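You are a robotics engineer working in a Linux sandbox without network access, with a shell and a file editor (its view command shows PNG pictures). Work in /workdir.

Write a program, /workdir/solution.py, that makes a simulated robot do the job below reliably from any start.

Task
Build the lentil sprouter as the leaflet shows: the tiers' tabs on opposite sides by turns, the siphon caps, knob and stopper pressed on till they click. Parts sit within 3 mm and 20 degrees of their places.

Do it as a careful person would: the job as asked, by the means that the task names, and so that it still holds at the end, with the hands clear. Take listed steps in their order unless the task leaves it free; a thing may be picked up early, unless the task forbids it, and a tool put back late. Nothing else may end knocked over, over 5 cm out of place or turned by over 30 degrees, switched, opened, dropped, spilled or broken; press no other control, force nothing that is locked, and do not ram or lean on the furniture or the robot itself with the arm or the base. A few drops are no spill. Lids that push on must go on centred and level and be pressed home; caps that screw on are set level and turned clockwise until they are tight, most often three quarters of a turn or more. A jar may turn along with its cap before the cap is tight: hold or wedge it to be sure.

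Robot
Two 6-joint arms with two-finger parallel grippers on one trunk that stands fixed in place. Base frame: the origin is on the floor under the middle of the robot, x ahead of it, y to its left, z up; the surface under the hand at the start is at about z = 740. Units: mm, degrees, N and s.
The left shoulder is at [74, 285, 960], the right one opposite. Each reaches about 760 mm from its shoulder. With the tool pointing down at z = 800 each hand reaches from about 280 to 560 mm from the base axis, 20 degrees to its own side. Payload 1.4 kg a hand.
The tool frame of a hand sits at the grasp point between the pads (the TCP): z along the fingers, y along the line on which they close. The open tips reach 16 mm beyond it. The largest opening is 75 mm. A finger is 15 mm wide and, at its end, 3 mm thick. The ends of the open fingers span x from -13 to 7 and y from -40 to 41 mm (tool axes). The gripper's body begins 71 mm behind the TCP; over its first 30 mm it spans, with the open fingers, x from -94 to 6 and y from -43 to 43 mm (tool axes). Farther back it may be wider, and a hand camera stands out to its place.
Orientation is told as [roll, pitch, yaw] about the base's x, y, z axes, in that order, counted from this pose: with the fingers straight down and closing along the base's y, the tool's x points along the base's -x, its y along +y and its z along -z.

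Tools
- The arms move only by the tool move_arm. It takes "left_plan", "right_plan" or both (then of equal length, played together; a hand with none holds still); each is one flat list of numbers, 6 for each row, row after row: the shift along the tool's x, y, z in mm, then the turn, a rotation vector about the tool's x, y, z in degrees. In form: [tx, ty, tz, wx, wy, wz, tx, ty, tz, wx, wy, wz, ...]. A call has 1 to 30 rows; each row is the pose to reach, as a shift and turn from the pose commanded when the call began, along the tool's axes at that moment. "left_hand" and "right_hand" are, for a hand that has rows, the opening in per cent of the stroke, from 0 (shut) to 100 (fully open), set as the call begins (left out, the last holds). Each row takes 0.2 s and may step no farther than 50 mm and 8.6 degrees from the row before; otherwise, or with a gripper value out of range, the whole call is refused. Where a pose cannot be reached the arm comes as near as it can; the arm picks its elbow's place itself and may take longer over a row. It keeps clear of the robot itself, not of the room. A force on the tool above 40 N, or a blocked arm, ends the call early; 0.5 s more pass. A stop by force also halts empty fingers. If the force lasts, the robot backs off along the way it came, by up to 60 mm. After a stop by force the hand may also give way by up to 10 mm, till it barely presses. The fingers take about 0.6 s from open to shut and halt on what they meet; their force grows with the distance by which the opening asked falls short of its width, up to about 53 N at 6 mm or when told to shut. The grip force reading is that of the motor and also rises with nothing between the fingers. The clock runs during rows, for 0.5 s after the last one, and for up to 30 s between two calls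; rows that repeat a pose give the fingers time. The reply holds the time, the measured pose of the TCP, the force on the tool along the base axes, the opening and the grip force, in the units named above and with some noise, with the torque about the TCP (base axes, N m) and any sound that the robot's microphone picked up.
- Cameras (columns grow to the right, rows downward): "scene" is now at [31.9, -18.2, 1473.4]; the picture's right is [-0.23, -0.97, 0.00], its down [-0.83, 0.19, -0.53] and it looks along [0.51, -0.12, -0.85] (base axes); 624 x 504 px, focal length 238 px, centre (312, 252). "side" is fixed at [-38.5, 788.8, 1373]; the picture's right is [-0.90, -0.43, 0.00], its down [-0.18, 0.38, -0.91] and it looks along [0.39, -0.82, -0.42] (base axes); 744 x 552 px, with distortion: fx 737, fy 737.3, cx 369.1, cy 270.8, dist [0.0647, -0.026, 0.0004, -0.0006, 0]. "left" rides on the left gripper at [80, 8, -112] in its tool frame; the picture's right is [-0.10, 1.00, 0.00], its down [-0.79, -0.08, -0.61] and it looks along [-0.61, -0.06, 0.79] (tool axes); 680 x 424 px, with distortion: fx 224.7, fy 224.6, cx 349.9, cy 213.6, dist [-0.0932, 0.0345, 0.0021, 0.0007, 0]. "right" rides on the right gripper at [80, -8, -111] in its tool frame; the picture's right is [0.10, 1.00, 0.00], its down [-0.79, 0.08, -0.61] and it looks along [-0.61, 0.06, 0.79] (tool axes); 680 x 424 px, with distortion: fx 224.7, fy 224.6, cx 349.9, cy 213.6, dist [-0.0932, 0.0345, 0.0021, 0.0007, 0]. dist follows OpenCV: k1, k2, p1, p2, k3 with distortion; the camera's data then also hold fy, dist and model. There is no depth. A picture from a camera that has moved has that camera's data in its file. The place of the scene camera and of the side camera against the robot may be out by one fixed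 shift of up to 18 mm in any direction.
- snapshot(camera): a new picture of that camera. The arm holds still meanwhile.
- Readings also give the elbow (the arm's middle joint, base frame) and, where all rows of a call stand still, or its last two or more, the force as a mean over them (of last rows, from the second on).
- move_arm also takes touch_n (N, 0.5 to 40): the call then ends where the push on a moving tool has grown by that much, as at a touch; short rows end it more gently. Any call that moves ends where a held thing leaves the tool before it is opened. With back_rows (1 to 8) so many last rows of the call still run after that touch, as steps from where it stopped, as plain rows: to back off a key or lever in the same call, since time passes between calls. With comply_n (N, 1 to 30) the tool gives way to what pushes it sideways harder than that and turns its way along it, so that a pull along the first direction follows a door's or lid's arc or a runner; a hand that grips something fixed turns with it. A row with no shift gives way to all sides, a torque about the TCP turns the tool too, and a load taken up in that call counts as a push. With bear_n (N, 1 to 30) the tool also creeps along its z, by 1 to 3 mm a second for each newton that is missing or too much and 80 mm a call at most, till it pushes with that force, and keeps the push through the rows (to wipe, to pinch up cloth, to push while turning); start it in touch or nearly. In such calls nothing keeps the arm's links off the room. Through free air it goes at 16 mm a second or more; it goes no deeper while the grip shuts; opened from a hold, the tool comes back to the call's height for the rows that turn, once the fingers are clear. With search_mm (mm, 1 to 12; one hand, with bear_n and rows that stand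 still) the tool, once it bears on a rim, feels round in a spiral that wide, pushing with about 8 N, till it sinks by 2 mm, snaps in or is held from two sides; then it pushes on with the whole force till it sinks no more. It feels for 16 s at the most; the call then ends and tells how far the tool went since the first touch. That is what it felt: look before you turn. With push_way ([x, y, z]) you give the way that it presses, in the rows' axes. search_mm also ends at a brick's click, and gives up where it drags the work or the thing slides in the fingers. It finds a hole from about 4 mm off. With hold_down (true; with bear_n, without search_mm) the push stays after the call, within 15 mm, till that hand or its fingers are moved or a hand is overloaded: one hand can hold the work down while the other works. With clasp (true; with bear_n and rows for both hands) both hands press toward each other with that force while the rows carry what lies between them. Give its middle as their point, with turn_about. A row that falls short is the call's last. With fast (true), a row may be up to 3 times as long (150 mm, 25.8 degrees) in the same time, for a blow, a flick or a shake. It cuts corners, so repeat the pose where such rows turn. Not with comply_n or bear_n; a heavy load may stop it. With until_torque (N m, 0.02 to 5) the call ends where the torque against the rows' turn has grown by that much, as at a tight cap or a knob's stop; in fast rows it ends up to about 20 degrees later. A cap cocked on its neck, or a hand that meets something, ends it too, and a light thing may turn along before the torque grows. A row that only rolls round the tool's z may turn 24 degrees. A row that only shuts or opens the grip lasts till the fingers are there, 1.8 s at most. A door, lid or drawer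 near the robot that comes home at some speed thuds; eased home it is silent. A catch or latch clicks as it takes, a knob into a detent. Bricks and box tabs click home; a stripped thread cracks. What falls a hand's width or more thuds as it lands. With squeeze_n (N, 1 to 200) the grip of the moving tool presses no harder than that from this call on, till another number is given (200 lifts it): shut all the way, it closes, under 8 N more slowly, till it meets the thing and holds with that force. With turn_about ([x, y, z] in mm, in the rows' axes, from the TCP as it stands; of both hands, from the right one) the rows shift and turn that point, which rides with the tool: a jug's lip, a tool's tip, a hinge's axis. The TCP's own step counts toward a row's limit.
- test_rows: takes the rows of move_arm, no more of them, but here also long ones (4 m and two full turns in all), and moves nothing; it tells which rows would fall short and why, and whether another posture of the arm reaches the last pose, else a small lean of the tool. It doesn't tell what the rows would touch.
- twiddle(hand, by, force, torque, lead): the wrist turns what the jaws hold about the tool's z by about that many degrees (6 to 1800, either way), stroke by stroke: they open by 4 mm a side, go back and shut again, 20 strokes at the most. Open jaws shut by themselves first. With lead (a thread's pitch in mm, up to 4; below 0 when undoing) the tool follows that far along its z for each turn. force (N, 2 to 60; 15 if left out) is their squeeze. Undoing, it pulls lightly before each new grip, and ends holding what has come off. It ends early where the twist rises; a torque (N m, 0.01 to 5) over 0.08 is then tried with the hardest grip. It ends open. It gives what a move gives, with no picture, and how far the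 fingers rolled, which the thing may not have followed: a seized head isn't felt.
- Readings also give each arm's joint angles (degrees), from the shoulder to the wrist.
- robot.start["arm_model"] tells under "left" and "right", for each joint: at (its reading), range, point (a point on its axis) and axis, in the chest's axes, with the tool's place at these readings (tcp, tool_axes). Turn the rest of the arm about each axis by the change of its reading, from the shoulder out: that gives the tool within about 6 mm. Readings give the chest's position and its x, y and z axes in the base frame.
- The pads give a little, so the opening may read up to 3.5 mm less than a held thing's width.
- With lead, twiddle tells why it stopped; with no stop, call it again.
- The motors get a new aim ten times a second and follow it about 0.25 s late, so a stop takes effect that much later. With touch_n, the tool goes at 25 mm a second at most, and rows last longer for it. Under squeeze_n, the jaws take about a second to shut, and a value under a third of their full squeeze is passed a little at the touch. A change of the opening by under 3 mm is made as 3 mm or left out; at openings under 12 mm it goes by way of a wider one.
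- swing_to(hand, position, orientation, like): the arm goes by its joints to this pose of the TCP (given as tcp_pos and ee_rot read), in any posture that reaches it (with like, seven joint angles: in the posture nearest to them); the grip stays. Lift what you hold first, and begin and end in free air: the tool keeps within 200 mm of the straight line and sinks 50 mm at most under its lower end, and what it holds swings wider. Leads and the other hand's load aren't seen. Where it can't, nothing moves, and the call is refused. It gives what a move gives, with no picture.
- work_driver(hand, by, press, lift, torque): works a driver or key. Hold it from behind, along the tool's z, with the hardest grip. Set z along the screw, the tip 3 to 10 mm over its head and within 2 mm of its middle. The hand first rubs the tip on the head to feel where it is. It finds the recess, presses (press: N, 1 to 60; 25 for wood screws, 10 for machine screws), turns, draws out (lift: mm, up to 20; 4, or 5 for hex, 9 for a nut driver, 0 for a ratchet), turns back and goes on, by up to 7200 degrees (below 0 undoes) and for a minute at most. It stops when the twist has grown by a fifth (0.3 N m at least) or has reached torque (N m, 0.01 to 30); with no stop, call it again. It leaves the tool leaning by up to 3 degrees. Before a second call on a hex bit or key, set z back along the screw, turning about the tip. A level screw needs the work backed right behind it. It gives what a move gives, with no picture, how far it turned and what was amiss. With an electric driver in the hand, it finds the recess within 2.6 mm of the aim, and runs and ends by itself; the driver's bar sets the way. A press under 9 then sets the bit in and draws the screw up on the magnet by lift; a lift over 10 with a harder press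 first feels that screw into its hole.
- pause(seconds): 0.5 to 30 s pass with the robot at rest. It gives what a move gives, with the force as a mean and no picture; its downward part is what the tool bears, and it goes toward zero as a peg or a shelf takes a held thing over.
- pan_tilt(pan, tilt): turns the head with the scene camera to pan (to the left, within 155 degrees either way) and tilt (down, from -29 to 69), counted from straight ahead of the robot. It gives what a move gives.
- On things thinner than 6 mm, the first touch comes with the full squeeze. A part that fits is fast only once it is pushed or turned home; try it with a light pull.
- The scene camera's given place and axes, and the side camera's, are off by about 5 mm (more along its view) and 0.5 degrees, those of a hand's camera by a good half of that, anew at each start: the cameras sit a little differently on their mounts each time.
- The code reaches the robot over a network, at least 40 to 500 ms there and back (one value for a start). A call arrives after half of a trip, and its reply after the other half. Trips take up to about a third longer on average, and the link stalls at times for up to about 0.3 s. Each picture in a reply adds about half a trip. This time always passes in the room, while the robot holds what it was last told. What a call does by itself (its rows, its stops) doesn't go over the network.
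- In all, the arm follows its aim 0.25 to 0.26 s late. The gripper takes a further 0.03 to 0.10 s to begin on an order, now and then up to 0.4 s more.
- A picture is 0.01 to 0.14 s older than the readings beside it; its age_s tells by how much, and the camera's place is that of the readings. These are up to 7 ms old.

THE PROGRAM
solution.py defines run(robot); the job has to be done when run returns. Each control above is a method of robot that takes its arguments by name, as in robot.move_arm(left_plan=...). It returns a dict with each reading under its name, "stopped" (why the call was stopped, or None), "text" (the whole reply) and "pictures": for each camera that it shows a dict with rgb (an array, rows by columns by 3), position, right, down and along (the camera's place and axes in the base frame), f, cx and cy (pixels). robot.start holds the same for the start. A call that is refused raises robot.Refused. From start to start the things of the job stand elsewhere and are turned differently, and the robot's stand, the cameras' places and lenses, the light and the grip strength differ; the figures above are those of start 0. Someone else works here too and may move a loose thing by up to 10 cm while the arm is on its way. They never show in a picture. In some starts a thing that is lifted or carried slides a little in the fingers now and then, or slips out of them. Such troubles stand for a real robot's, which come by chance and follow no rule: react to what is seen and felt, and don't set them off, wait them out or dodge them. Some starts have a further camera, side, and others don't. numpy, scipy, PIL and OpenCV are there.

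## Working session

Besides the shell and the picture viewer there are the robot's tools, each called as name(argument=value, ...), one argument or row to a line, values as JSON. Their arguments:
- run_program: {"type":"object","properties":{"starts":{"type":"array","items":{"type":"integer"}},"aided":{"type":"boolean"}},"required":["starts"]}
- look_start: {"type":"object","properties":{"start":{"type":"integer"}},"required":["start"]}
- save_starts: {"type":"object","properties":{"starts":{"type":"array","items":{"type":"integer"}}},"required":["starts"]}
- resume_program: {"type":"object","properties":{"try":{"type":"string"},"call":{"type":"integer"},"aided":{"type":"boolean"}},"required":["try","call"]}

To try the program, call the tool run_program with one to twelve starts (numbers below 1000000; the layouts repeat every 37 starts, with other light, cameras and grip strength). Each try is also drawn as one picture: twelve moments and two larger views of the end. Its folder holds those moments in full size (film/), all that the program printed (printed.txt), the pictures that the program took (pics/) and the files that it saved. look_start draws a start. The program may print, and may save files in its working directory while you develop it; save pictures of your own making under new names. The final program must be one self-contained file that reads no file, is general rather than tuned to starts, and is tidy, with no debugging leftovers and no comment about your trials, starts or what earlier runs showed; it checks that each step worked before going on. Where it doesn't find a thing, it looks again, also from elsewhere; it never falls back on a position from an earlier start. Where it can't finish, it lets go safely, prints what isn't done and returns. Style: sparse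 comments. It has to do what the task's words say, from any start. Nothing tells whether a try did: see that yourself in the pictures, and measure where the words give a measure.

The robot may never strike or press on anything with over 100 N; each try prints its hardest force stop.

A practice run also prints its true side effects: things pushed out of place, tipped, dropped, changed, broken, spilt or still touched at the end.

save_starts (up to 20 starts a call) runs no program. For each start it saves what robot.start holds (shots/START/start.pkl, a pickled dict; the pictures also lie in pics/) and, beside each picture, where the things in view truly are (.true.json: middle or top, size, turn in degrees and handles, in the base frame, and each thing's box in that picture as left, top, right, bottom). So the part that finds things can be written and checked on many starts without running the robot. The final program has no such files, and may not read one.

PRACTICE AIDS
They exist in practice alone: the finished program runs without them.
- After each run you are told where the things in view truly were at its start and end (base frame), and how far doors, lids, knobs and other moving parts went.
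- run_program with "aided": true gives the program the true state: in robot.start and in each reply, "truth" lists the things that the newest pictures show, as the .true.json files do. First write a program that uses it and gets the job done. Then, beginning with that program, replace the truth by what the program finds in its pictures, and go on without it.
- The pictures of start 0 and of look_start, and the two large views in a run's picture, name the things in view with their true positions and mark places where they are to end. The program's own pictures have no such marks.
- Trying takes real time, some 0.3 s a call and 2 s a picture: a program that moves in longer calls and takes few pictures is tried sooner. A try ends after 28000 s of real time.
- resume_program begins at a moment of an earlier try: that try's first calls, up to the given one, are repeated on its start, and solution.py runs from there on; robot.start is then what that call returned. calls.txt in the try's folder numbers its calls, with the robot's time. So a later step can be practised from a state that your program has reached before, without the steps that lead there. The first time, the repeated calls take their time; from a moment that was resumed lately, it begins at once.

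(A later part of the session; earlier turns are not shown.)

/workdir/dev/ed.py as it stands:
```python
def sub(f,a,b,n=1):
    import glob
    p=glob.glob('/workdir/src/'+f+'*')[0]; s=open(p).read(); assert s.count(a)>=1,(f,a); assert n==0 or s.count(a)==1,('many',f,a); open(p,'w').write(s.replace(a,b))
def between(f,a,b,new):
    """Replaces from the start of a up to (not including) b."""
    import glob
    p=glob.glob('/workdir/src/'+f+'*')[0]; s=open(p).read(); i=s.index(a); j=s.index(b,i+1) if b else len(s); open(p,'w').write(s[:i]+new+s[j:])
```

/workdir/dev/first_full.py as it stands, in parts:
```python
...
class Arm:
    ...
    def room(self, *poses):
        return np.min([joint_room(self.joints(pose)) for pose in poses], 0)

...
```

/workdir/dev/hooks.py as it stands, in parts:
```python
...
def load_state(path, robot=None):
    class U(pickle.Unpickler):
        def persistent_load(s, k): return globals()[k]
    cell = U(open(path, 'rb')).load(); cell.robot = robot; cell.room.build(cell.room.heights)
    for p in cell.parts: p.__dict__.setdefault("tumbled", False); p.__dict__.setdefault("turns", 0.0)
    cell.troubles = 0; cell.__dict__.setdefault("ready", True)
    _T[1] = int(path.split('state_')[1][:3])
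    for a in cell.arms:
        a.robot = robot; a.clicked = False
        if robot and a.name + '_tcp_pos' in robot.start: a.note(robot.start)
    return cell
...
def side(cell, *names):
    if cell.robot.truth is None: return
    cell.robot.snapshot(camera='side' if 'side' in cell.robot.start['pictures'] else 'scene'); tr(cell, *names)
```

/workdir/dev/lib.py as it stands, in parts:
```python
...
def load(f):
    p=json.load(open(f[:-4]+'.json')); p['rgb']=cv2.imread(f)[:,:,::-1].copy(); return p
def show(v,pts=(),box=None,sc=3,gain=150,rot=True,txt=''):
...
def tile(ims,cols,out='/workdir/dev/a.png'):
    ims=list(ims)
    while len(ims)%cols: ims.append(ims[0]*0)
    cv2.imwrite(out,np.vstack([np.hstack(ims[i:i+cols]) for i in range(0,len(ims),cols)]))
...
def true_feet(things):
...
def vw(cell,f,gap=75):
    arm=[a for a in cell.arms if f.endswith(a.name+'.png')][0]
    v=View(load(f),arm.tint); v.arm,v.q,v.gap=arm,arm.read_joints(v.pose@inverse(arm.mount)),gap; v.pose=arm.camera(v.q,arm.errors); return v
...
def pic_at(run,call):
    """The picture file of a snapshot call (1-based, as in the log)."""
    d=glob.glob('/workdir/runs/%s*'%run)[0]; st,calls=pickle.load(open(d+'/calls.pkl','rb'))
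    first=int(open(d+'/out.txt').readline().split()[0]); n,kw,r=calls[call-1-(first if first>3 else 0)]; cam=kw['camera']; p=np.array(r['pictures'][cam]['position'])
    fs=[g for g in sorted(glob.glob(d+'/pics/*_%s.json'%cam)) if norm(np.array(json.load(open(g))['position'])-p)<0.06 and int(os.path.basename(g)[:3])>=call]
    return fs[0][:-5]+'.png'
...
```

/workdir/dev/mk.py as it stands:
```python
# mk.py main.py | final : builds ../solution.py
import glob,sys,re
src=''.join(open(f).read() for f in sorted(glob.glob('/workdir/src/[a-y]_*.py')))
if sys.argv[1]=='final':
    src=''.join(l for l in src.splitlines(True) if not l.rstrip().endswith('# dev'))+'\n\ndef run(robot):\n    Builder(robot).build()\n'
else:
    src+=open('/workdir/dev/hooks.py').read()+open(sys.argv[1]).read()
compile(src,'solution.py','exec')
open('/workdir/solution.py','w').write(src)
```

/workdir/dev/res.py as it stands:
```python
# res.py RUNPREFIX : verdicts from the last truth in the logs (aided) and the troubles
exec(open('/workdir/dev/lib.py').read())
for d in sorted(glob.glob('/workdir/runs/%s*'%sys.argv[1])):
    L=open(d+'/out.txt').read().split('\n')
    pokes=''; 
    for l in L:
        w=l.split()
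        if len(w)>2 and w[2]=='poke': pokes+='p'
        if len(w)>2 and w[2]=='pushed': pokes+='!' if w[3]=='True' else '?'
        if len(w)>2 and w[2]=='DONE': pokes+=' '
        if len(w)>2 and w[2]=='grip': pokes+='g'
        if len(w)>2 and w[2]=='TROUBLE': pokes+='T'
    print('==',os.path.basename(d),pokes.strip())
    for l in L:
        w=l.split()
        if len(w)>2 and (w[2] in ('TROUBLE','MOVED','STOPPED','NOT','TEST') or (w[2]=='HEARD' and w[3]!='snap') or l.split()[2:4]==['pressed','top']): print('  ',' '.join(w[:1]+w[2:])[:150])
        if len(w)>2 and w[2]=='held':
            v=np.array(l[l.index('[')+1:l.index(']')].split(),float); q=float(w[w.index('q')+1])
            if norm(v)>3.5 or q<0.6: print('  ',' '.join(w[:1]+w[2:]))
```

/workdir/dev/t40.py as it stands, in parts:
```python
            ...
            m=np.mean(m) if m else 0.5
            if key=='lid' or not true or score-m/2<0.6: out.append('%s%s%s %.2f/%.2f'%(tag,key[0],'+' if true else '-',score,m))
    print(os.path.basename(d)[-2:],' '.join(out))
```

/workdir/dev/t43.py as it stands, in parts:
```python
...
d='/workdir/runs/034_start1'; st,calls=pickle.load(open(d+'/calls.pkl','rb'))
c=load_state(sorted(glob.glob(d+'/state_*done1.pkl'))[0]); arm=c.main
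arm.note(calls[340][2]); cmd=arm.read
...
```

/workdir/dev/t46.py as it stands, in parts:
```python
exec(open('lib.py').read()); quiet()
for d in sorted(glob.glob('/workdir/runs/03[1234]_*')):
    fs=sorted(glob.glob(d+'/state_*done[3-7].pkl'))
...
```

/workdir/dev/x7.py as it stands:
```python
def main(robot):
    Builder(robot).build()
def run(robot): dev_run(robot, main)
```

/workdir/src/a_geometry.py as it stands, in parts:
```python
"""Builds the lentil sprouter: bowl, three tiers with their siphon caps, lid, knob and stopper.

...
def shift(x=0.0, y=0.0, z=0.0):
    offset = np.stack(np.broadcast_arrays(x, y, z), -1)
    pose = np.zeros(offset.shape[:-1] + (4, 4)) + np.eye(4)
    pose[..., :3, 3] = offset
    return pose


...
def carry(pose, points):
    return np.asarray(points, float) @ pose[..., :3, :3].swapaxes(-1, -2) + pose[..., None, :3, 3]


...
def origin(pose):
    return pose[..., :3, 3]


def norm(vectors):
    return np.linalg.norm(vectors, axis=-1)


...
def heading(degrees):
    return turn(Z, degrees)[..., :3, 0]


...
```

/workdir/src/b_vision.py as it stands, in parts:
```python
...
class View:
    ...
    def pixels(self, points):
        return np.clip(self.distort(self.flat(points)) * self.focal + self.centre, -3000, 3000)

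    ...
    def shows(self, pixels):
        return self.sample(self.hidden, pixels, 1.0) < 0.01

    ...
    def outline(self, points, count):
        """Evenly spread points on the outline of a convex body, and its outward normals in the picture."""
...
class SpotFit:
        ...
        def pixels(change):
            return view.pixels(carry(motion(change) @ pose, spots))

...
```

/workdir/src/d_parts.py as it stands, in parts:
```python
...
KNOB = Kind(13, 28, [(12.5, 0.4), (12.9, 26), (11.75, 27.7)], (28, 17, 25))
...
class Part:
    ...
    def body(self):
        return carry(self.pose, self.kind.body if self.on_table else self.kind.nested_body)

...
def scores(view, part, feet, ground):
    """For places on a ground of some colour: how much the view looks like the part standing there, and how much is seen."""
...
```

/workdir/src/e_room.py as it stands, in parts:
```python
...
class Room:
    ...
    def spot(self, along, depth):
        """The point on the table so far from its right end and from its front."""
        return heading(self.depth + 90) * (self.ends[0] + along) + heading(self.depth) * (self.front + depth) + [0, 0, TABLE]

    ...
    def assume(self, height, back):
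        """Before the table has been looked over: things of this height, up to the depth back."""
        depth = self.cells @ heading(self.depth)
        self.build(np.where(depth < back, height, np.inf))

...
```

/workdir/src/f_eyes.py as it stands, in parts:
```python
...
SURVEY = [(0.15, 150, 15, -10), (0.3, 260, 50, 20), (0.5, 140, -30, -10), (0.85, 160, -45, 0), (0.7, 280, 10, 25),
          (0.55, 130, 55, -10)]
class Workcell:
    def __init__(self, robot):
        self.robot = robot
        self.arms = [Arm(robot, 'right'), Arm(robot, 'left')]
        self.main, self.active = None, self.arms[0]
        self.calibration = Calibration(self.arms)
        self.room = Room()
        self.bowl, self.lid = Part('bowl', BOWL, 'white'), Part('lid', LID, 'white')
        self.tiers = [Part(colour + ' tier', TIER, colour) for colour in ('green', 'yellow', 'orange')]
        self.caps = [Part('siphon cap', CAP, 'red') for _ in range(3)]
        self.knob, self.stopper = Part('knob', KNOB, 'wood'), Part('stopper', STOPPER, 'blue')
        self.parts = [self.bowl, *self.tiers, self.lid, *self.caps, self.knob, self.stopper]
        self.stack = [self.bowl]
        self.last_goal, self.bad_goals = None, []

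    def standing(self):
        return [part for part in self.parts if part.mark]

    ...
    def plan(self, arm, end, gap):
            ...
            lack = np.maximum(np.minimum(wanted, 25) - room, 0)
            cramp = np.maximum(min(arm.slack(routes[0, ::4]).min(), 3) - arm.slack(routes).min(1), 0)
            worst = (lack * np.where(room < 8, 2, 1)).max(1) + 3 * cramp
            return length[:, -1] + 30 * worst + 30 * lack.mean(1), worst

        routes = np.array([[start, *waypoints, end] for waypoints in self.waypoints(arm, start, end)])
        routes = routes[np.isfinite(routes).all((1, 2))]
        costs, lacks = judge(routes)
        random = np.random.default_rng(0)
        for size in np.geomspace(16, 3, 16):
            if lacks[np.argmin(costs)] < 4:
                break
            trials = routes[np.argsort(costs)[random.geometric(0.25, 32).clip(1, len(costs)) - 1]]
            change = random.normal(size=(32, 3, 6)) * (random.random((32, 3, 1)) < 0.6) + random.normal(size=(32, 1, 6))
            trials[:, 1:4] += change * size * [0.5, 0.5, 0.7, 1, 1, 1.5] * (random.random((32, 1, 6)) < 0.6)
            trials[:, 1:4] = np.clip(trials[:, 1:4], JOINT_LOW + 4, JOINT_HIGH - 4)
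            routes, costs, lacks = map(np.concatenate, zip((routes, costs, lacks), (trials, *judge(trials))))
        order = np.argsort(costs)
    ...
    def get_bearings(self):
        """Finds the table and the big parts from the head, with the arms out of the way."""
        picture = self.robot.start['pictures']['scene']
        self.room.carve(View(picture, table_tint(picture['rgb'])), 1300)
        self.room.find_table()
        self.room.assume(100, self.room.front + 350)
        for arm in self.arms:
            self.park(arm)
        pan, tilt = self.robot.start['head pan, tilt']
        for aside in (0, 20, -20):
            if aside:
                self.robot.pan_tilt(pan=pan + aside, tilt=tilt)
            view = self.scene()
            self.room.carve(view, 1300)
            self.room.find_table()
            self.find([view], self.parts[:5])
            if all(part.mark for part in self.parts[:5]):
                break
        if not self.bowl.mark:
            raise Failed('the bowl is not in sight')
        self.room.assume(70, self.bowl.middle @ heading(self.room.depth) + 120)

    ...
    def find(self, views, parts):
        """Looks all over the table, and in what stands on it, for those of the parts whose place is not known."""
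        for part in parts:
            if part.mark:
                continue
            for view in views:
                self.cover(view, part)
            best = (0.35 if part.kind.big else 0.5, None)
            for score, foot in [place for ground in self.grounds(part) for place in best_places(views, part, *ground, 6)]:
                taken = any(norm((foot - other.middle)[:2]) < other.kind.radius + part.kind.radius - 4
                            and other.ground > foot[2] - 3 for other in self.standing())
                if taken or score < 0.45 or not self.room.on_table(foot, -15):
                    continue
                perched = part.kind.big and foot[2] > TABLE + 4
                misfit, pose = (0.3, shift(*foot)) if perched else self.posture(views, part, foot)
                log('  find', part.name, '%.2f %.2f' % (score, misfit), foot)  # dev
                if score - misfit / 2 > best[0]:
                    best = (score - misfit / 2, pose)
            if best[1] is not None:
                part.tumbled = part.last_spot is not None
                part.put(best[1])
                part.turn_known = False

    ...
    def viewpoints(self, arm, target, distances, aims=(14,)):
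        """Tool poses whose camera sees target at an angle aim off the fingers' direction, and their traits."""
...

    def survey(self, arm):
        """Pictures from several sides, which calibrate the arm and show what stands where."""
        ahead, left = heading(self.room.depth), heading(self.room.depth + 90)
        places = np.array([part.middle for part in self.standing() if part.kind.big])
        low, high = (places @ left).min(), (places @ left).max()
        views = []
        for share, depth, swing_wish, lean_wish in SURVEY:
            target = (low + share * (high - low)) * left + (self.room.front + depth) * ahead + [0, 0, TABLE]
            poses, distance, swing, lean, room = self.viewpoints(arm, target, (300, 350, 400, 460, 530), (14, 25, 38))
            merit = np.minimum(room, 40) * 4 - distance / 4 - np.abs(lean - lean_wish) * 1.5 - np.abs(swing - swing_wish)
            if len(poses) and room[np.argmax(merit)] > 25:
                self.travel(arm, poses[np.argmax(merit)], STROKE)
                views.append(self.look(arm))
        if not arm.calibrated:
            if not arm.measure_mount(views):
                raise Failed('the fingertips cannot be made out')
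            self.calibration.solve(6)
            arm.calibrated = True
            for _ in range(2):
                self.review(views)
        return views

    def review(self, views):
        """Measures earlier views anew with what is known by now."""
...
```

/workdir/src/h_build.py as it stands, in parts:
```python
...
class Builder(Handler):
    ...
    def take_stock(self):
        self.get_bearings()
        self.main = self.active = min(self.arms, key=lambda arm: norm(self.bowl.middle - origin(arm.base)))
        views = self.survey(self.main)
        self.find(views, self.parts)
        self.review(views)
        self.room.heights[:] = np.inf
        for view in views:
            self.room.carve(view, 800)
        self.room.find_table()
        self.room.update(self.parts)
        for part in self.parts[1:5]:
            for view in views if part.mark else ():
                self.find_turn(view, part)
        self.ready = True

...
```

```bash
cd /workdir/dev; cat > e44.py <<'E'
from ed import *
between('f_','    def survey(self, arm):','            poses, distance, swing, lean, room = self.viewpoints(arm, target, (300','''    def survey(self, arm):
        """Pictures from several sides, which calibrate the arm and show what stands where; later ones from elsewhere."""
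        change = arm.calibrated * self.random.uniform(-1, 1, np.shape(SURVEY)) * (0.25, 90, 50, 15)
        views = []
        for share, depth, swing_wish, lean_wish in SURVEY + change:
            target = self.room.spot(self.span[0] + share * np.ptp(self.span), depth)
''')
sub('f_','''        self.room.assume(70, self.bowl''','''        along = [(part.middle - self.room.spot(0, 0)) @ heading(self.room.depth + 90) for part in self.standing()]
        self.span = min(along), max(along)
        self.room.assume(70, self.bowl''')
sub('f_','''        self.last_goal, self.bad_goals = None, []
''','''        self.span, self.last_goal, self.bad_goals = None, None, []
        self.random = np.random.default_rng(0)
''')
sub('f_','''        random = np.random.default_rng(0)
        for size''','''        random = self.random
        for size''')
sub('h_','''        self.find(views, self.parts)
        self.review(views)
''','''        self.find(views, self.parts)
        if not all(part.mark for part in self.parts):
            views += self.survey(self.main)
            self.find(views, self.parts)
        self.review(views)
''')
E
python e44.py; sed -i 's/cell.troubles = 0; /cell.troubles = 0; cell.__dict__.setdefault("span", (70, 570)); cell.__dict__.setdefault("random", np.random.default_rng(0)); /' hooks.py
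cat > t48.py <<'E'
exec(open('lib.py').read())
import io
for d in sorted(glob.glob('/workdir/runs/03[1234]_*')):
    st,calls=pickle.load(open(d+'/calls.pkl','rb'))
    fs=sorted(glob.glob(d+'/state_*done1.pkl'))
    if not fs: continue
    c=load_state(fs[0]); truth=true_feet(st['truth']); n=int(fs[0].split('state_')[1][:3])
    hv=[vw(c,pic_at(os.path.basename(d),k+1)) for k,(nm,kw,r) in enumerate(calls[:n]) if nm=='snapshot' and kw['camera'] in('left','right')]
    out=[]
    def log(*a):
        if a[0]=='  find':
            key={'siphon cap':'cap'}.get(a[1],a[1]); t=any(norm((a[3]-x[0])[:2])<25 for x in truth.get(key,[])); s,m=map(float,a[2].split())
            if key in truth and (t and s-m/2<0.72 or not t and s-m/2>0.35): out.append('%s%s %.2f'%(key,'+' if t else '-',s-m/2))
    for p in c.parts[5:]: p.mark=None; p.last_spot=None
    c.find(hv,c.parts)
    print(os.path.basename(d)[4:],sorted(set(out)),[p.name for p in c.parts if not p.mark])
E
python t48.py
```

```text
start12 [] []
start13 [] []
start14 ['cap- 0.41', 'stopper- 0.40'] []
start15 ['cap- 0.42', 'stopper- 0.42'] []
start16 ['cap- 0.53', 'stopper- 0.41'] []
start17 ['cap- 0.44'] []
start18 ['cap- 0.52', 'stopper- 0.45'] []
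start19 ['cap- 0.41', 'stopper- 0.39'] []
start20 ['cap- 0.54', 'stopper- 0.56'] []
start21 ['cap- 0.41', 'stopper- 0.38'] []
start22 ['cap- 0.39'] []
start23 ['cap- 0.52'] []
start24 ['cap- 0.42', 'stopper+ 0.70'] []
start25 ['cap- 0.40'] []
start26 [] []
start27 ['cap- 0.40', 'stopper- 0.36'] []
start28 ['cap- 0.41', 'cap- 0.50'] []
start29 ['cap- 0.45', 'stopper- 0.40'] []
start30 ['cap- 0.47'] []
start31 ['cap- 0.40'] []
start32 ['cap- 0.41', 'cap- 0.49', 'stopper+ 0.68'] []
start33 ['cap- 0.41'] []
start34 ['stopper+ 0.70'] []
start35 ['cap- 0.45'] []
start0 ['cap- 0.44'] []
start1 [] []
start2 ['cap- 0.53'] []
start28 ['stopper+ 0.71'] []
start3 ['cap- 0.55', 'cap- 0.78', 'cap- 0.79', 'stopper- 0.57'] ['knob']
start32 ['cap- 0.37', 'stopper+ 0.59'] []
start34 ['stopper+ 0.70'] []
start36 [] []
```

```bash
cd /workdir/dev; cat > t49.py <<'E'
exec(open('lib.py').read())
d='/workdir/runs/034_start3'
st,calls=pickle.load(open(d+'/calls.pkl','rb'))
fs=sorted(glob.glob(d+'/state_*done1.pkl')); c=load_state(fs[0]); n=int(fs[0].split('state_')[1][:3])
hv=[vw(c,pic_at(os.path.basename(d),k+1)) for k,(nm,kw,r) in enumerate(calls[:n]) if nm=='snapshot' and kw['camera'] in('left','right')]
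print(c.room.front,c.room.depth,[ (p.name,p.middle) for p in c.parts[5:] if p.mark])
p=c.knob.mark.point.copy(); c.knob.mark=None; c.knob.last_spot=None
c.find(hv,[c.knob])
ims=[]
for v in hv:
    o=v.outline(carry(shift(*p),KNOB.body),24)[0]
    v.rgb[v.hidden>0]*=0.6
    ims.append(show(v,[o],(v.pixels(p+[0,0,14]),100,75),sc=4,txt='%.0f'%norm(p-origin(v.pose))))
    print(scores(v,c.knob,p[None],'table'))
tile(ims,3)
E
python t49.py; grep "find \(siphon\|knob\)" ../runs/034_start3/out.txt | head
```

```text
252.0 0.0 [('siphon cap', array([ 366.92, -133.73,  748.96])), ('siphon cap', array([ 339.77, -224.52,  748.99])), ('siphon cap', array([ 433.52, -293.17,  750.99])), ('knob', array([287.19, -78.96, 753.98])), ('stopper', array([ 282.92, -167.52,  751.55]))]
(array([0.], dtype=float32), array([0.67]))
(array([0.], dtype=float32), array([0.]))
(array([-0.21], dtype=float32), array([1.]))
(array([0.], dtype=float32), array([0.]))
(array([0.], dtype=float32), array([0.]))
(array([0.], dtype=float32), array([0.]))
 23   31.1   find siphon cap 1.00 0.26 [ 433.73 -292.42  740.  ]
 23   31.1   find siphon cap 0.98 0.07 [ 368.73 -134.92  740.  ]
 23   31.1   find siphon cap 0.94 0.06 [ 338.73 -224.92  740.  ]
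 23   31.1   find siphon cap 0.56 0.55 [416.23 180.08 740.  ]
 23   31.1   find siphon cap 1.00 0.26 [ 433.73 -292.42  740.  ]
 23   31.1   find siphon cap 0.94 0.06 [ 338.73 -224.92  740.  ]
 23   31.1   find siphon cap 0.56 0.55 [416.23 180.08 740.  ]
 23   31.1   find siphon cap 1.00 0.26 [ 433.73 -292.42  740.  ]
 23   31.1   find siphon cap 0.56 0.55 [416.23 180.08 740.  ]
 23   31.1   find knob 0.98 0.01 [286.23 -79.92 740.  ]
```

View /workdir/dev/a.png

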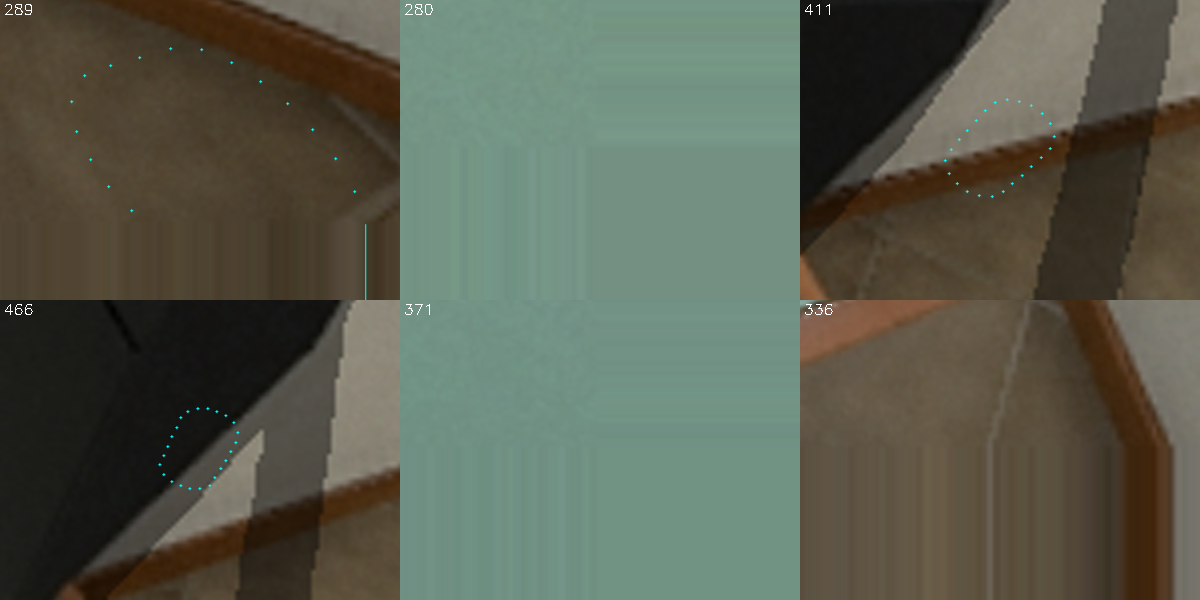

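```bash
cd /workdir/dev; sed -i "s|d=glob.glob('/workdir/runs/%s\*'%run)\[0\]; st,calls|d=sorted(glob.glob('/workdir/runs/%s*'%run))[0]; st,calls|" lib.py; cat > t49.py <<'E'
exec(open('lib.py').read())
ims=[]
for d in ('032_start20','034_start32','034_start3','031_start16'):
    d='/workdir/runs/'+d
    st,calls=pickle.load(open(d+'/calls.pkl','rb'))
    fs=sorted(glob.glob(d+'/state_*done1.pkl')); c=load_state(fs[0]); n=int(fs[0].split('state_')[1][:3])
    hv=[vw(c,pic_at(os.path.basename(d),k+1)) for k,(nm,kw,r) in enumerate(calls[:n]) if nm=='snapshot' and kw['camera'] in('left','right')]
    F=[]
    def log(*a):
        if a[0]=='  find': F.append(a)
    for p in (c.knob,c.stopper,c.caps[0]): p.mark=None; p.last_spot=None
    c.find(hv,[c.knob,c.stopper,c.caps[0]])
    for a in F:
        s,m=map(float,a[2].split())
        if 0.4<s-m/2<0.72:
            print(d[-2:],a[1:]); p=a[3]
            v=min([v for v in hv if v.shows(v.pixels(p))],key=lambda v:norm(p-origin(v.pose)))
            ims.append(show(v,[],(v.pixels(p+[0,0,10]),80,60),sc=3,txt=a[1]+' '+a[2]))
    print(c.knob.mark is not None)
tile(ims,4)
E
python t49.py
```

```text
20 ('stopper', '0.79 0.47', array([321.5, 104. , 740. ]))
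20 ('siphon cap', '0.74 0.39', array([406.5, 229. , 740. ]))
True
32 ('stopper', '0.67 0.16', array([ 282.42, -227.99,  740.  ]))
True
True
16 ('stopper', '0.71 0.60', array([349.65, 150.26, 740.  ]))
16 ('siphon cap', '0.67 0.29', array([432.15, 277.76, 740.  ]))
True
```

View /workdir/dev/a.png

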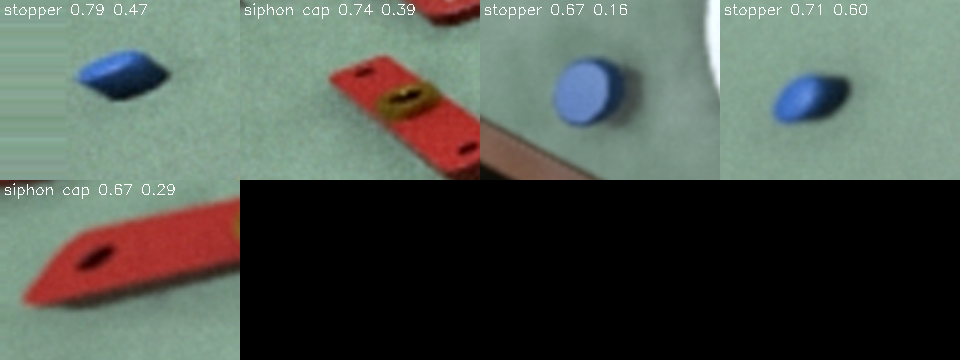

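```bash
cd /workdir/dev; cat > e45.py <<'E'
from ed import *
sub('f_','''(0.35 if part.kind.big else 0.5, None)''','''(0.3 if part.kind.big else 0.45, None)''')
sub('f_','''                if score - misfit / 2 > best[0]:
                    best = (score - misfit / 2, pose)
''','''                astray = max(norm(foot - self.bowl.spot) - 300, 0) if self.bowl.mark else 0
                merit = score - 0.6 * misfit - astray / 1000
                if merit > best[0]:
                    best = (merit, pose)
''')
E
python e45.py; python mk.py x7.py
```

```text
(no output)
```

run_program(
  starts=[2,1,5,9,10,11,13,17],
  aided=true,
)

```text
start 2: the program ran to its end; ended at 754 s after 507 calls; force stops 0; side effects: none; picture: runs/035_start2/film.png
truly, at the start (base frame, mm): sprouter catch bowl middle [649.0, -189.0, 765.0], turned -89.0 degrees; green sprouting tier middle [682.0, -360.0, 761.0], turned -9.0 degrees; yellow sprouting tier middle [497.0, 58.0, 761.0], turned 58.0 degrees; orange sprouting tier middle [675.0, -11.0, 761.0], turned 6.0 degrees; sprouter lid middle [507.0, -381.0, 752.0], turned -69.0 degrees; siphon cap middle [463.0, -172.0, 749.0], turned -164.0 degrees; siphon cap middle [582.0, -272.0, 751.0], turned -109.0 degrees; siphon cap middle [453.0, -244.0, 749.0], turned -149.0 degrees; wooden lid knob middle [400.0, -151.0, 754.0], turned -168.0 degrees; filler stopper middle [428.0, -279.0, 752.0], turned 11.0 degrees; vent cap middle [449.0, 188.0, 748.0], turned -89.0 degrees; wing nut middle [452.0, 328.0, 750.0], turned -59.0 degrees; stuffer crosshead middle [543.0, 250.0, 751.0], turned -85.0 degrees
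truly, at the end (base frame, mm): sprouter catch bowl middle [579.0, -159.0, 765.0], turned -91.0 degrees; green sprouting tier middle [579.0, -170.0, 805.0], turned -88.0 degrees; yellow sprouting tier middle [578.0, -150.0, 841.0], turned 93.0 degrees; orange sprouting tier middle [580.0, -169.0, 877.0], turned -85.0 degrees; sprouter lid middle [579.0, -160.0, 904.0], turned -88.0 degrees; siphon cap middle [580.0, -184.0, 805.0], turned 13.0 degrees; siphon cap middle [577.0, -136.0, 841.0], turned 78.0 degrees; wooden lid knob middle [579.0, -160.0, 916.0], turned -74.0 degrees; filler stopper middle [581.0, -195.0, 915.0], turned 112.0 degrees; wing nut middle [451.0, 413.0, 750.0], turned -119.0 degrees; wing nut middle [452.0, 328.0, 750.0], turned -59.0 degrees; stuffing nozzle middle [480.0, 514.0, 751.0], turned -89.0 degrees
The sprouter is built.
calls 507 time 753.5 cpu 76

start 1: the program ran to its end; ended at 665 s after 463 calls; force stops 0; side effects: none; picture: runs/035_start1/film.png
truly, at the start (base frame, mm): sprouter catch bowl middle [543.0, 176.0, 765.0], turned -44.0 degrees; green sprouting tier middle [687.0, 77.0, 761.0], turned 36.0 degrees; yellow sprouting tier middle [266.0, 249.0, 761.0], turned -96.0 degrees; orange sprouting tier middle [433.0, 318.0, 761.0], turned 51.0 degrees; sprouter lid middle [577.0, -106.0, 752.0], turned 67.0 degrees; siphon cap middle [400.0, 149.0, 749.0], turned 26.0 degrees; siphon cap middle [564.0, 37.0, 751.0], turned -45.0 degrees; siphon cap middle [424.0, 82.0, 749.0], turned 67.0 degrees; wooden lid knob middle [437.0, -30.0, 754.0], turned -25.0 degrees; filler stopper middle [377.0, 46.0, 752.0], turned 62.0 degrees; hand wheel middle [270.0, 433.0, 752.0], turned -44.0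 degrees; stuffer crosshead middle [157.0, 410.0, 751.0], turned -40.0 degrees; stuffer piston middle [234.0, 532.0, 822.0], turned -104.0 degrees; leaflet middle [716.0, 354.0, 873.0], turned -44.0 degrees; wing nut middle [37.0, 402.0, 750.0], turned -14.0 degrees
truly, at the end (base frame, mm): sprouter catch bowl middle [543.0, 175.0, 765.0], turned -44.0 degrees; green sprouting tier middle [551.0, 168.0, 805.0], turned -45.0 degrees; yellow sprouting tier middle [537.0, 182.0, 841.0], turned 135.0 degrees; orange sprouting tier middle [551.0, 168.0, 877.0], turned -48.0 degrees; sprouter lid middle [543.0, 175.0, 904.0], turned -45.0 degrees; wooden lid knob middle [543.0, 175.0, 916.0], turned 92.0 degrees; filler stopper middle [568.0, 150.0, 915.0], turned 6.0 degrees; hand wheel middle [270.0, 433.0, 752.0], turned -44.0 degrees; stuffer crosshead middle [157.0, 410.0, 751.0], turned -40.0 degrees; stuffer piston middle [234.0, 532.0, 822.0], turned -104.0 degrees; wing nut middle [37.0, 402.0, 750.0], turned -14.0 degrees
The sprouter is built.
calls 463 time 664.9 cpu 76

start 5: the program ran to its end; ended at 613 s after 376 calls; force stops 0; side effects: none; picture: runs/035_start5/film.png
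truly, at the start (base frame, mm): sprouter catch bowl middle [508.0, -189.0, 765.0], turned -89.0 degrees; green sprouting tier middle [540.0, -360.0, 761.0], turned -9.0 degrees; yellow sprouting tier middle [322.0, 30.0, 761.0], turned -65.0 degrees; orange sprouting tier middle [535.0, -17.0, 761.0], turned 11.0 degrees; sprouter lid middle [366.0, -381.0, 752.0], turned -69.0 degrees; siphon cap middle [387.0, -86.0, 749.0], turned 9.0 degrees; siphon cap middle [322.0, -203.0, 749.0], turned 152.0 degrees; siphon cap middle [361.0, -145.0, 751.0], turned -108.0 degrees; wooden lid knob middle [297.0, -242.0, 754.0], turned -26.0 degrees; filler stopper middle [282.0, -133.0, 752.0], turned -68.0 degrees; vent cap middle [307.0, 188.0, 748.0], turned -89.0 degrees; stuffer crosshead middle [402.0, 250.0, 751.0], turned -85.0 degrees; hand wheel middle [497.0, 186.0, 752.0], turned -89.0 degrees; wing nut middle [310.0, 328.0, 750.0], turned -59.0 degrees; stuffer piston middle [541.0, 282.0, 822.0], turned -149.0 degrees
truly, at the end (base frame, mm): sprouter catch bowl middle [508.0, -189.0, 765.0], turned -89.0 degrees; green sprouting tier middle [509.0, -200.0, 805.0], turned -90.0 degrees; yellow sprouting tier middle [509.0, -181.0, 841.0], turned 91.0 degrees; orange sprouting tier middle [510.0, -201.0, 877.0], turned -89.0 degrees; sprouter lid middle [509.0, -190.0, 904.0], turned -89.0 degrees; siphon cap middle [508.0, -214.0, 805.0], turned -117.0 degrees; siphon cap middle [509.0, -167.0, 841.0], turned 79.0 degrees; siphon cap middle [510.0, -215.0, 877.0], turned -17.0 degrees; wooden lid knob middle [509.0, -190.0, 916.0], turned 85.0 degrees; filler stopper middle [510.0, -225.0, 915.0], turned -147.0 degrees; wing nut middle [309.0, 413.0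, 750.0], turned -119.0 degrees; stuffing nozzle middle [339.0, 514.0, 751.0], turned -89.0 degrees; wing nut middle [310.0, 328.0, 750.0], turned -59.0 degrees; vent cap middle [307.0, 188.0, 748.0], turned -89.0 degrees; piston seal middle [401.0, 640.0, 745.0], turned -89.0 degrees; stuffer crosshead middle [402.0, 250.0, 751.0], turned -85.0 degrees
The sprouter is built.
calls 376 time 612.8 cpu 60

start 9: the program ran to its end; ended at 632 s after 444 calls; force stops 0; side effects: none; picture: runs/035_start9/film.png
truly, at the start (base frame, mm): sprouter catch bowl middle [579.0, -260.0, 765.0], turned -89.0 degrees; green sprouting tier middle [611.0, -431.0, 761.0], turned -9.0 degrees; yellow sprouting tier middle [454.0, -25.0, 761.0], turned 27.0 degrees; orange sprouting tier middle [606.0, -75.0, 761.0], turned 30.0 degrees; sprouter lid middle [387.0, -407.0, 752.0], turned -29.0 degrees; siphon cap middle [457.0, -195.0, 749.0], turned -152.0 degrees; siphon cap middle [422.0, -294.0, 751.0], turned -72.0 degrees; siphon cap middle [490.0, -375.0, 749.0], turned -140.0 degrees; wooden lid knob middle [393.0, -220.0, 754.0], turned 179.0 degrees; filler stopper middle [378.0, -163.0, 752.0], turned 91.0 degrees; vent cap middle [378.0, 117.0, 748.0], turned -89.0 degrees; stuffer crosshead middle [472.0, 179.0, 751.0], turned -85.0 degrees; wing nut middle [381.0, 258.0, 750.0], turned -59.0 degrees; hand wheel middle [568.0, 115.0, 752.0], turned -89.0 degrees; wing nut middle [380.0, 343.0, 750.0], turned -119.0 degrees
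truly, at the end (base frame, mm): sprouter catch bowl middle [579.0, -260.0, 765.0], turned -89.0 degrees; green sprouting tier middle [579.0, -271.0, 805.0], turned -93.0 degrees; yellow sprouting tier middle [579.0, -251.0, 841.0], turned 87.0 degrees; orange sprouting tier middle [578.0, -271.0, 877.0], turned -89.0 degrees; sprouter lid middle [578.0, -261.0, 904.0], turned -90.0 degrees; siphon cap middle [578.0, -285.0, 877.0], turned -172.0 degrees; siphon cap middle [579.0, -237.0, 841.0], turned 99.0 degrees; wooden lid knob middle [578.0, -261.0, 916.0], turned 178.0 degrees; filler stopper middle [578.0, -296.0, 915.0], turned 180.0 degrees; wing nut middle [380.0, 343.0, 750.0], turned -119.0 degrees; stuffing nozzle middle [410.0, 443.0, 751.0], turned -89.0 degrees; wing nut middle [381.0, 258.0, 750.0], turned -59.0 degrees; piston seal middle [472.0, 569.0, 745.0], turned -89.0 degrees
The sprouter is built.
calls 444 time 632.4 cpu 70

start 10: the program ran to its end; ended at 674 s after 415 calls; force stops 0; side effects: none; picture: runs/035_start10/film.png
truly, at the start (base frame, mm): sprouter catch bowl middle [508.0, -189.0, 765.0], turned -89.0 degrees; green sprouting tier middle [540.0, -360.0, 761.0], turned -9.0 degrees; yellow sprouting tier middle [373.0, 36.0, 761.0], turned 41.0 degrees; orange sprouting tier middle [535.0, -17.0, 761.0], turned 11.0 degrees; sprouter lid middle [328.0, -393.0, 752.0], turned -152.0 degrees; siphon cap middle [348.0, -115.0, 749.0], turned -3.0 degrees; siphon cap middle [360.0, -194.0, 751.0], turned -66.0 degrees; siphon cap middle [429.0, -278.0, 749.0], turned -156.0 degrees; wooden lid knob middle [292.0, -126.0, 754.0], turned 167.0 degrees; filler stopper middle [282.0, -216.0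, 752.0], turned -148.0 degrees; vent cap middle [307.0, 188.0, 748.0], turned -89.0 degrees; stuffer crosshead middle [401.0, 250.0, 751.0], turned -85.0 degrees; hand wheel middle [497.0, 186.0, 752.0], turned -89.0 degrees; wing nut middle [310.0, 328.0, 750.0], turned -59.0 degrees; stuffer piston middle [541.0, 282.0, 822.0], turned -149.0 degrees
truly, at the end (base frame, mm): sprouter catch bowl middle [508.0, -189.0, 765.0], turned -89.0 degrees; green sprouting tier middle [509.0, -199.0, 805.0], turned -89.0 degrees; yellow sprouting tier middle [508.0, -180.0, 841.0], turned 91.0 degrees; orange sprouting tier middle [508.0, -201.0, 877.0], turned -87.0 degrees; sprouter lid middle [507.0, -190.0, 904.0], turned -87.0 degrees; siphon cap middle [508.0, -166.0, 841.0], turned 111.0 degrees; siphon cap middle [509.0, -215.0, 877.0], turned -134.0 degrees; siphon cap middle [509.0, -213.0, 805.0], turned 37.0 degrees; wooden lid knob middle [507.0, -190.0, 916.0], turned 99.0 degrees; filler stopper middle [509.0, -225.0, 915.0], turned -27.0 degrees; wing nut middle [309.0, 413.0, 750.0], turned -119.0 degrees; wing nut middle [310.0, 328.0, 750.0], turned -59.0 degrees; stuffing nozzle middle [339.0, 514.0, 751.0], turned -89.0 degrees; vent cap middle [307.0, 188.0, 748.0], turned -89.0 degrees; stuffer crosshead middle [401.0, 250.0, 751.0], turned -85.0 degrees; piston seal middle [401.0, 640.0, 745.0], turned -89.0 degrees
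The sprouter is built.
calls 415 time 674.0 cpu 68

start 11: the program ran to its end; ended at 532 s after 362 calls; force stops 0; side effects: none; picture: runs/035_start11/film.png
truly, at the start (base frame, mm): sprouter catch bowl middle [508.0, -118.0, 765.0], turned -89.0 degrees; green sprouting tier middle [540.0, -290.0, 761.0], turned -9.0 degrees; yellow sprouting tier middle [366.0, 108.0, 761.0], turned 86.0 degrees; orange sprouting tier middle [535.0, 54.0, 761.0], turned 11.0 degrees; sprouter lid middle [317.0, -355.0, 752.0], turned -113.0 degrees; siphon cap middle [363.0, -161.0, 751.0], turned -107.0 degrees; siphon cap middle [427.0, -164.0, 751.0], turned -117.0 degrees; siphon cap middle [283.0, -239.0, 749.0], turned 76.0 degrees; wooden lid knob middle [323.0, -28.0, 754.0], turned -125.0 degrees; filler stopper middle [346.0, -232.0, 752.0], turned -160.0 degrees; vent cap middle [307.0, 259.0, 748.0], turned -89.0 degrees; stuffer crosshead middle [402.0, 320.0, 751.0], turned -85.0 degrees; hand wheel middle [497.0, 257.0, 752.0], turned -89.0 degrees; wing nut middle [310.0, 399.0, 750.0], turned -59.0 degrees; stuffer piston middle [541.0, 352.0, 822.0], turned -149.0 degrees
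truly, at the end (base frame, mm): sprouter catch bowl middle [446.0, -58.0, 765.0], turned -89.0 degrees; green sprouting tier middle [447.0, -68.0, 805.0], turned -90.0 degrees; yellow sprouting tier middle [446.0, -49.0, 841.0], turned 92.0 degrees; orange sprouting tier middle [448.0, -68.0, 877.0], turned -86.0 degrees; sprouter lid middle [447.0, -58.0, 904.0], turned -85.0 degrees; siphon cap middle [446.0, -35.0, 841.0], turned -117.0 degrees; siphon cap middle [447.0, -82.0, 805.0], turned 70.0 degrees; siphon cap middle [449.0, -82.0, 877.0], turned 114.0 degrees; wooden lid knob middle [447.0, -58.0, 916.0], turned 179.0 degrees; filler stopper middle [450.0, -92.0, 915.0], turned -56.0 degrees; wing nut middle [309.0, 484.0, 750.0], turned -119.0 degrees; wing nut middle [310.0, 399.0, 750.0], turned -59.0 degrees; stuffing nozzle middle [339.0, 584.0, 751.0], turned -89.0 degrees; vent cap middle [307.0, 259.0, 748.0], turned -89.0 degrees; stuffer crosshead middle [402.0, 320.0, 751.0], turned -85.0 degrees; stuffer stand middle [500.0, 512.0, 824.0], turned -89.0 degrees
The sprouter is built.
calls 362 time 531.5 cpu 54

start 13: the program ran to its end; ended at 661 s after 432 calls; force stops 0; side effects: none; picture: runs/035_start13/film.png
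truly, at the start (base frame, mm): sprouter catch bowl middle [543.0, 176.0, 765.0], turned -44.0 degrees; green sprouting tier middle [687.0, 77.0, 761.0], turned 36.0 degrees; yellow sprouting tier middle [278.0, 247.0, 761.0], turned 115.0 degrees; orange sprouting tier middle [439.0, 300.0, 761.0], turned 87.0 degrees; sprouter lid middle [578.0, -61.0, 752.0], turned -24.0 degrees; siphon cap middle [395.0, 142.0, 749.0], turned 33.0 degrees; siphon cap middle [487.0, 74.0, 751.0], turned -39.0 degrees; siphon cap middle [567.0, 48.0, 749.0], turned -147.0 degrees; wooden lid knob middle [387.0, 10.0, 754.0], turned -121.0 degrees; filler stopper middle [341.0, 97.0, 752.0], turned 21.0 degrees; hand wheel middle [270.0, 433.0, 752.0], turned -44.0 degrees; stuffer crosshead middle [157.0, 410.0, 751.0], turned -40.0 degrees; stuffer piston middle [234.0, 532.0, 822.0], turned -104.0 degrees
truly, at the end (base frame, mm): sprouter catch bowl middle [543.0, 176.0, 765.0], turned -44.0 degrees; green sprouting tier middle [551.0, 168.0, 805.0], turned -45.0 degrees; yellow sprouting tier middle [536.0, 181.0, 841.0], turned 134.0 degrees; orange sprouting tier middle [549.0, 168.0, 877.0], turned -46.0 degrees; sprouter lid middle [542.0, 176.0, 904.0], turned -46.0 degrees; wooden lid knob middle [542.0, 176.0, 916.0], turned -177.0 degrees; filler stopper middle [567.0, 151.0, 915.0], turned -57.0 degrees; stuffer crosshead middle [157.0, 410.0, 751.0], turned -40.0 degrees; hand wheel middle [270.0, 433.0, 752.0], turned -44.0 degrees; stuffer piston middle [234.0, 532.0, 822.0], turned -104.0 degrees
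Trouble: the green tier has been moved.
The sprouter is built.
calls 432 time 661.2 cpu 68

start 17: the program ran to its end; ended at 638 s after 439 calls; force stops 0; side effects: none; picture: runs/035_start17/film.png
truly, at the start (base frame, mm): sprouter catch bowl middle [597.0, -163.0, 765.0], turned -113.0 degrees; green sprouting tier middle [669.0, -373.0, 761.0], turned -40.0 degrees; yellow sprouting tier middle [442.0, 98.0, 761.0], turned 65.0 degrees; orange sprouting tier middle [606.0, 54.0, 761.0], turned 11.0 degrees; sprouter lid middle [416.0, -316.0, 752.0], turned 138.0 degrees; siphon cap middle [438.0, -60.0, 749.0], turned 157.0 degrees; siphon cap middle [425.0, -112.0, 751.0], turned -99.0 degrees; siphon cap middle [523.0, -275.0, 749.0], turned -21.0 degrees; wooden lid knob middle [369.0, -132.0, 754.0], turned 142.0 degrees; filler stopper middle [347.0, -211.0, 752.0], turned 96.0 degrees; wing nut middle [381.0, 399.0, 750.0], turned -59.0 degrees; wing nut middle [380.0, 484.0, 750.0], turned -119.0 degrees; vent cap middle [378.0, 259.0, 748.0], turned -89.0 degrees; stuffer crosshead middle [472.0, 320.0, 751.0], turned -85.0 degrees; stuffing nozzle middle [410.0, 584.0, 751.0], turned -89.0 degrees; stuffer stand middle [570.0, 512.0, 824.0], turned -89.0 degrees
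truly, at the end (base frame, mm): sprouter catch bowl middle [542.0, -154.0, 765.0], turned -113.0 degrees; green sprouting tier middle [543.0, -164.0, 805.0], turned -87.0 degrees; yellow sprouting tier middle [543.0, -145.0, 841.0], turned 93.0 degrees; orange sprouting tier middle [544.0, -165.0, 877.0], turned -82.0 degrees; sprouter lid middle [542.0, -155.0, 904.0], turned -83.0 degrees; siphon cap middle [542.0, -131.0, 841.0], turned 107.0 degrees; siphon cap middle [546.0, -179.0, 877.0], turned 169.0 degrees; siphon cap middle [544.0, -178.0, 805.0], turned 73.0 degrees; wooden lid knob middle [542.0, -155.0, 916.0], turned -121.0 degrees; filler stopper middle [546.0, -190.0, 915.0], turned -157.0 degrees; wing nut middle [380.0, 484.0, 750.0], turned -119.0 degrees; wing nut middle [381.0, 399.0, 750.0], turned -59.0 degrees; stuffing nozzle middle [410.0, 584.0, 751.0], turned -89.0 degrees; vent cap middle [378.0, 259.0, 748.0], turned -89.0 degrees; stuffer crosshead middle [472.0, 320.0, 751.0], turned -85.0 degrees
The sprouter is built.
calls 439 time 637.8 cpu 69
```

```bash
cd /workdir/dev; python res.py 035 | grep -v " held " | head -50; grep -c . ../solution.py
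```

```text
== 035_start1 gp ggp! gp ggp! gp gp! gpgp gppp! gpp!
   68 MOVED [] GONE ['siphon cap', 'siphon cap', 'siphon cap', 'knob', 'stopper'] of 0
== 035_start10 gp gggp! gp ggp! gp gp! gp gppp! gp!
== 035_start11 gp gpp! gp gp! gp ggp! gp gp! gp!
   26 MOVED [('bowl', array([-34.26, 36.01, -0.52]))] GONE [] of 2
   27 MOVED [('bowl', array([-58.24, 61.09, -1.1 ]))] GONE [] of 2
== 035_start13 Tgp gggp! gp ggp! gp gp! gp gp! gp!
   35 MOVED [('green tier', array([ 18.34, -23.95, 1.97]))] GONE [] of 1
   36 MOVED [('green tier', array([ 18.23, -24.02, 2.02]))] GONE [] of 1
   36 TROUBLE the green tier has been moved
== 035_start17 g gp ggp! gp gggp! gp gp! gp gpp! gp!
== 035_start2 g gp gggp! gp gggp! gpgp gp! gp gppp! gpp!
== 035_start5 gp ggp! gp ggp! gp gp! gp gp! gp!
== 035_start9 gp gggp! gp gggp! gp gp! gp gppp! gp!
   111 MOVED [('yellow tier', array([64.01, 30.37, 0.57]))] GONE [] of 7
   112 MOVED [('yellow tier', array([64.09, 30.43, 0.53]))] GONE [] of 7
1732
```

```bash
cd /workdir/runs; awk '$1>=63 && $1<=76' 035_start1/out.txt | cut -c1-200 | sed 's/stopped in row.*/STOP/' | head -60
```

```text
 63   97.6   play left 24 {} -> [541.34 170.04 892.04] err [-2.47  0.37 -3.34  0.19 -0.8   0.49] F [-2.3  1.4 -0.5] gap 24.4 None None []
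 64   97.6     sight green tier   d 202 shown 0.90 q 0.96 [ 3.49 -2.85 -0.07]
 64   97.6     sight lid          d 413 shown 1.00 q 0.85 [ 2.24 -0.96  1.71]
 64   97.6     sight siphon cap   d 309 shown 1.00 q 0.94 [ 3.92 -3.8  -1.33]
 64   97.6     sight knob         d 334 shown 0.80 q 1.00 [ 3.23 -1.79  0.73]
 64   97.6   look left 4 wobble [ 0.51 -0.66 -0.83  0.18  0.07  0.06] miss [-0.01 -0.09  0.15  0.9   0.02 -1.11 -4.93 -2.38 10.17  0.73  0.61 -0.46]
 64   97.6     turn green tier d 207 strength 0.41 hole 0.36 tab 0.11 rival 0.05 yaw -46.5 -> -45.7 r 24.3
 64   97.6 nested [ 0.73 -0.64 -0.24] tilt [0.66 0.8 ] q 0.94 yaw -45.7 of -44.0
 65   97.6 TRUTH sprouter catch bowl [543. 176. 765.] yaw -44.0 tilt 0 [740.0, 790.0]
 65   97.6 TRUTH green sprouting tier [542.93 175.07 805.  ] yaw -45.0 tilt 0 [784.0, 826.0]
 65   97.6 DONE stacking the green tier
 65   97.6 travel left [370.67 146.45 848.27] [-33.9    3.67 137.94  -0.21  66.87 -32.74] cost 295 lack 0 of 27
 67  101.0   play left 11 {} -> [369.5  143.86 849.98] err [ 0.15 -2.84 -1.62 -0.45  0.9  -0.05] F [ 1.3 -0.7 -1.2] gap 24.4 None None []
 68  101.0     sight bowl         d 317 shown 0.53
 68  101.0     sight orange tier  d 274 shown 0.95
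 68  101.0     sight lid          d 433 shown 1.00
 68  101.0     sight siphon cap   d 357 shown 1.00
 68  101.0     sight siphon cap   d 203 shown 1.00
 68  101.0     sight siphon cap   d 228 shown 1.00
 68  101.0     sight knob         d 285 shown 1.00
 68  101.0     sight stopper      d 208 shown 1.00
 68  101.0     MOVED [] GONE ['siphon cap', 'siphon cap', 'siphon cap', 'knob', 'stopper'] of 0
 68  101.0 travel left [540.27 162.15 912.54] [-15.    45.35  55.48  56.22 100.25  27.9 ] cost 270 lack 0 of 27
 70  105.2   play left 15 {'left_hand': 100.0} -> [540.65 163.74 913.91] err [ 0.33  1.4  -1.93 -0.6  -0.87 -0.41] F [-3.  -0.3 -0.9] gap 75.0 None None []
 71  105.2     sight green tier   d 211 shown 0.82 q 0.91 [-2.09  1.12 -0.59]
 71  105.2     sight lid          d 445 shown 0.60 q 1.00 [-2.06 -2.29 -1.11]
 71  105.2   look left 2 wobble [ 0.2   0.56  0.87 -0.02  0.14  0.08] miss [ 0.02 -0.23  0.06 -0.27  0.24  0.08]
 71  105.2 travel left [535.75 174.31 897.34] [-13.84  57.08  36.84  71.88  85.57 -29.17] cost 79 lack 0 of 27
 73  109.5   play left 17 {'left_hand': 100.0} -> [535.52 173.54 898.42] err [ 0.15 -0.8  -1.13  0.17 -0.02  1.06] F [-2.8  0.7  0.2] gap 75.0 None None []
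 74  109.5     sight green tier   d 211 shown 0.93 q 0.97 [ 2.1  -0.08  0.04]
 74  109.5     sight lid          d 387 shown 0.75 q 1.00 [3.13 1.81 0.6 ]
 74  109.5   look left 2 wobble [ 0.15 -0.45 -0.81  0.17 -0.18  0.12] miss [-0.13 -0.03  0.04  0.98  0.46 -0.51]
 74  109.5 travel left [421.53  93.07 825.68] [-33.36  56.82  56.83  70.05  87.14  20.81] cost 231 lack 0 of 27
 76  114.6   play left 20 {'left_hand': 100.0} -> [421.14  92.7  826.57] err [-0.09 -0.44 -0.75  0.34  0.34 -1.  ] F [0.4 0.1 0.6] gap 75.0 None None []
```

```bash
cd /workdir/dev; cat > t50.py <<'E'
exec(open('lib.py').read())
d='/workdir/runs/035_start1'
c=load_state(glob.glob(d+'/state_*done3.pkl')[0]); v=vw(c,pic_at('035_start1',68),24.4)
print(pic_at('035_start1',68), v.q)
ims=[show(v,[v.outline(p.body(),30)[0] for p in c.standing()],sc=1.5)]
tile(ims,1)
st,calls=pickle.load(open(d+'/calls.pkl','rb')); print(calls[67][2]['pictures']['left'])
E
python t50.py; ls ../runs/035_start1/pics | grep -n "^0[67]" | head -20
```

```text
/workdir/runs/035_start1/pics/082_left.png [-34.31   4.22 136.44   1.99  66.77 -33.69]
{'position': array([243.2, 132. , 888.7]), 'right': array([-0.03,  1.  , -0.01]), 'down': array([0.16, 0.01, 0.99]), 'along': array([ 0.99,  0.02, -0.16]), 'f': 224.7, 'cx': 349.9, 'cy': 213.6, 'fy': 224.6, 'dist': array([-0.09,  0.03,  0.  ,  0.  ,  0.  ]), 'model': 'radial', 'age_s': 0.038}
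39:063_left.json
40:063_left.png
41:078_left.json
42:078_left.png
43:079_side.json
44:079_side.png
```

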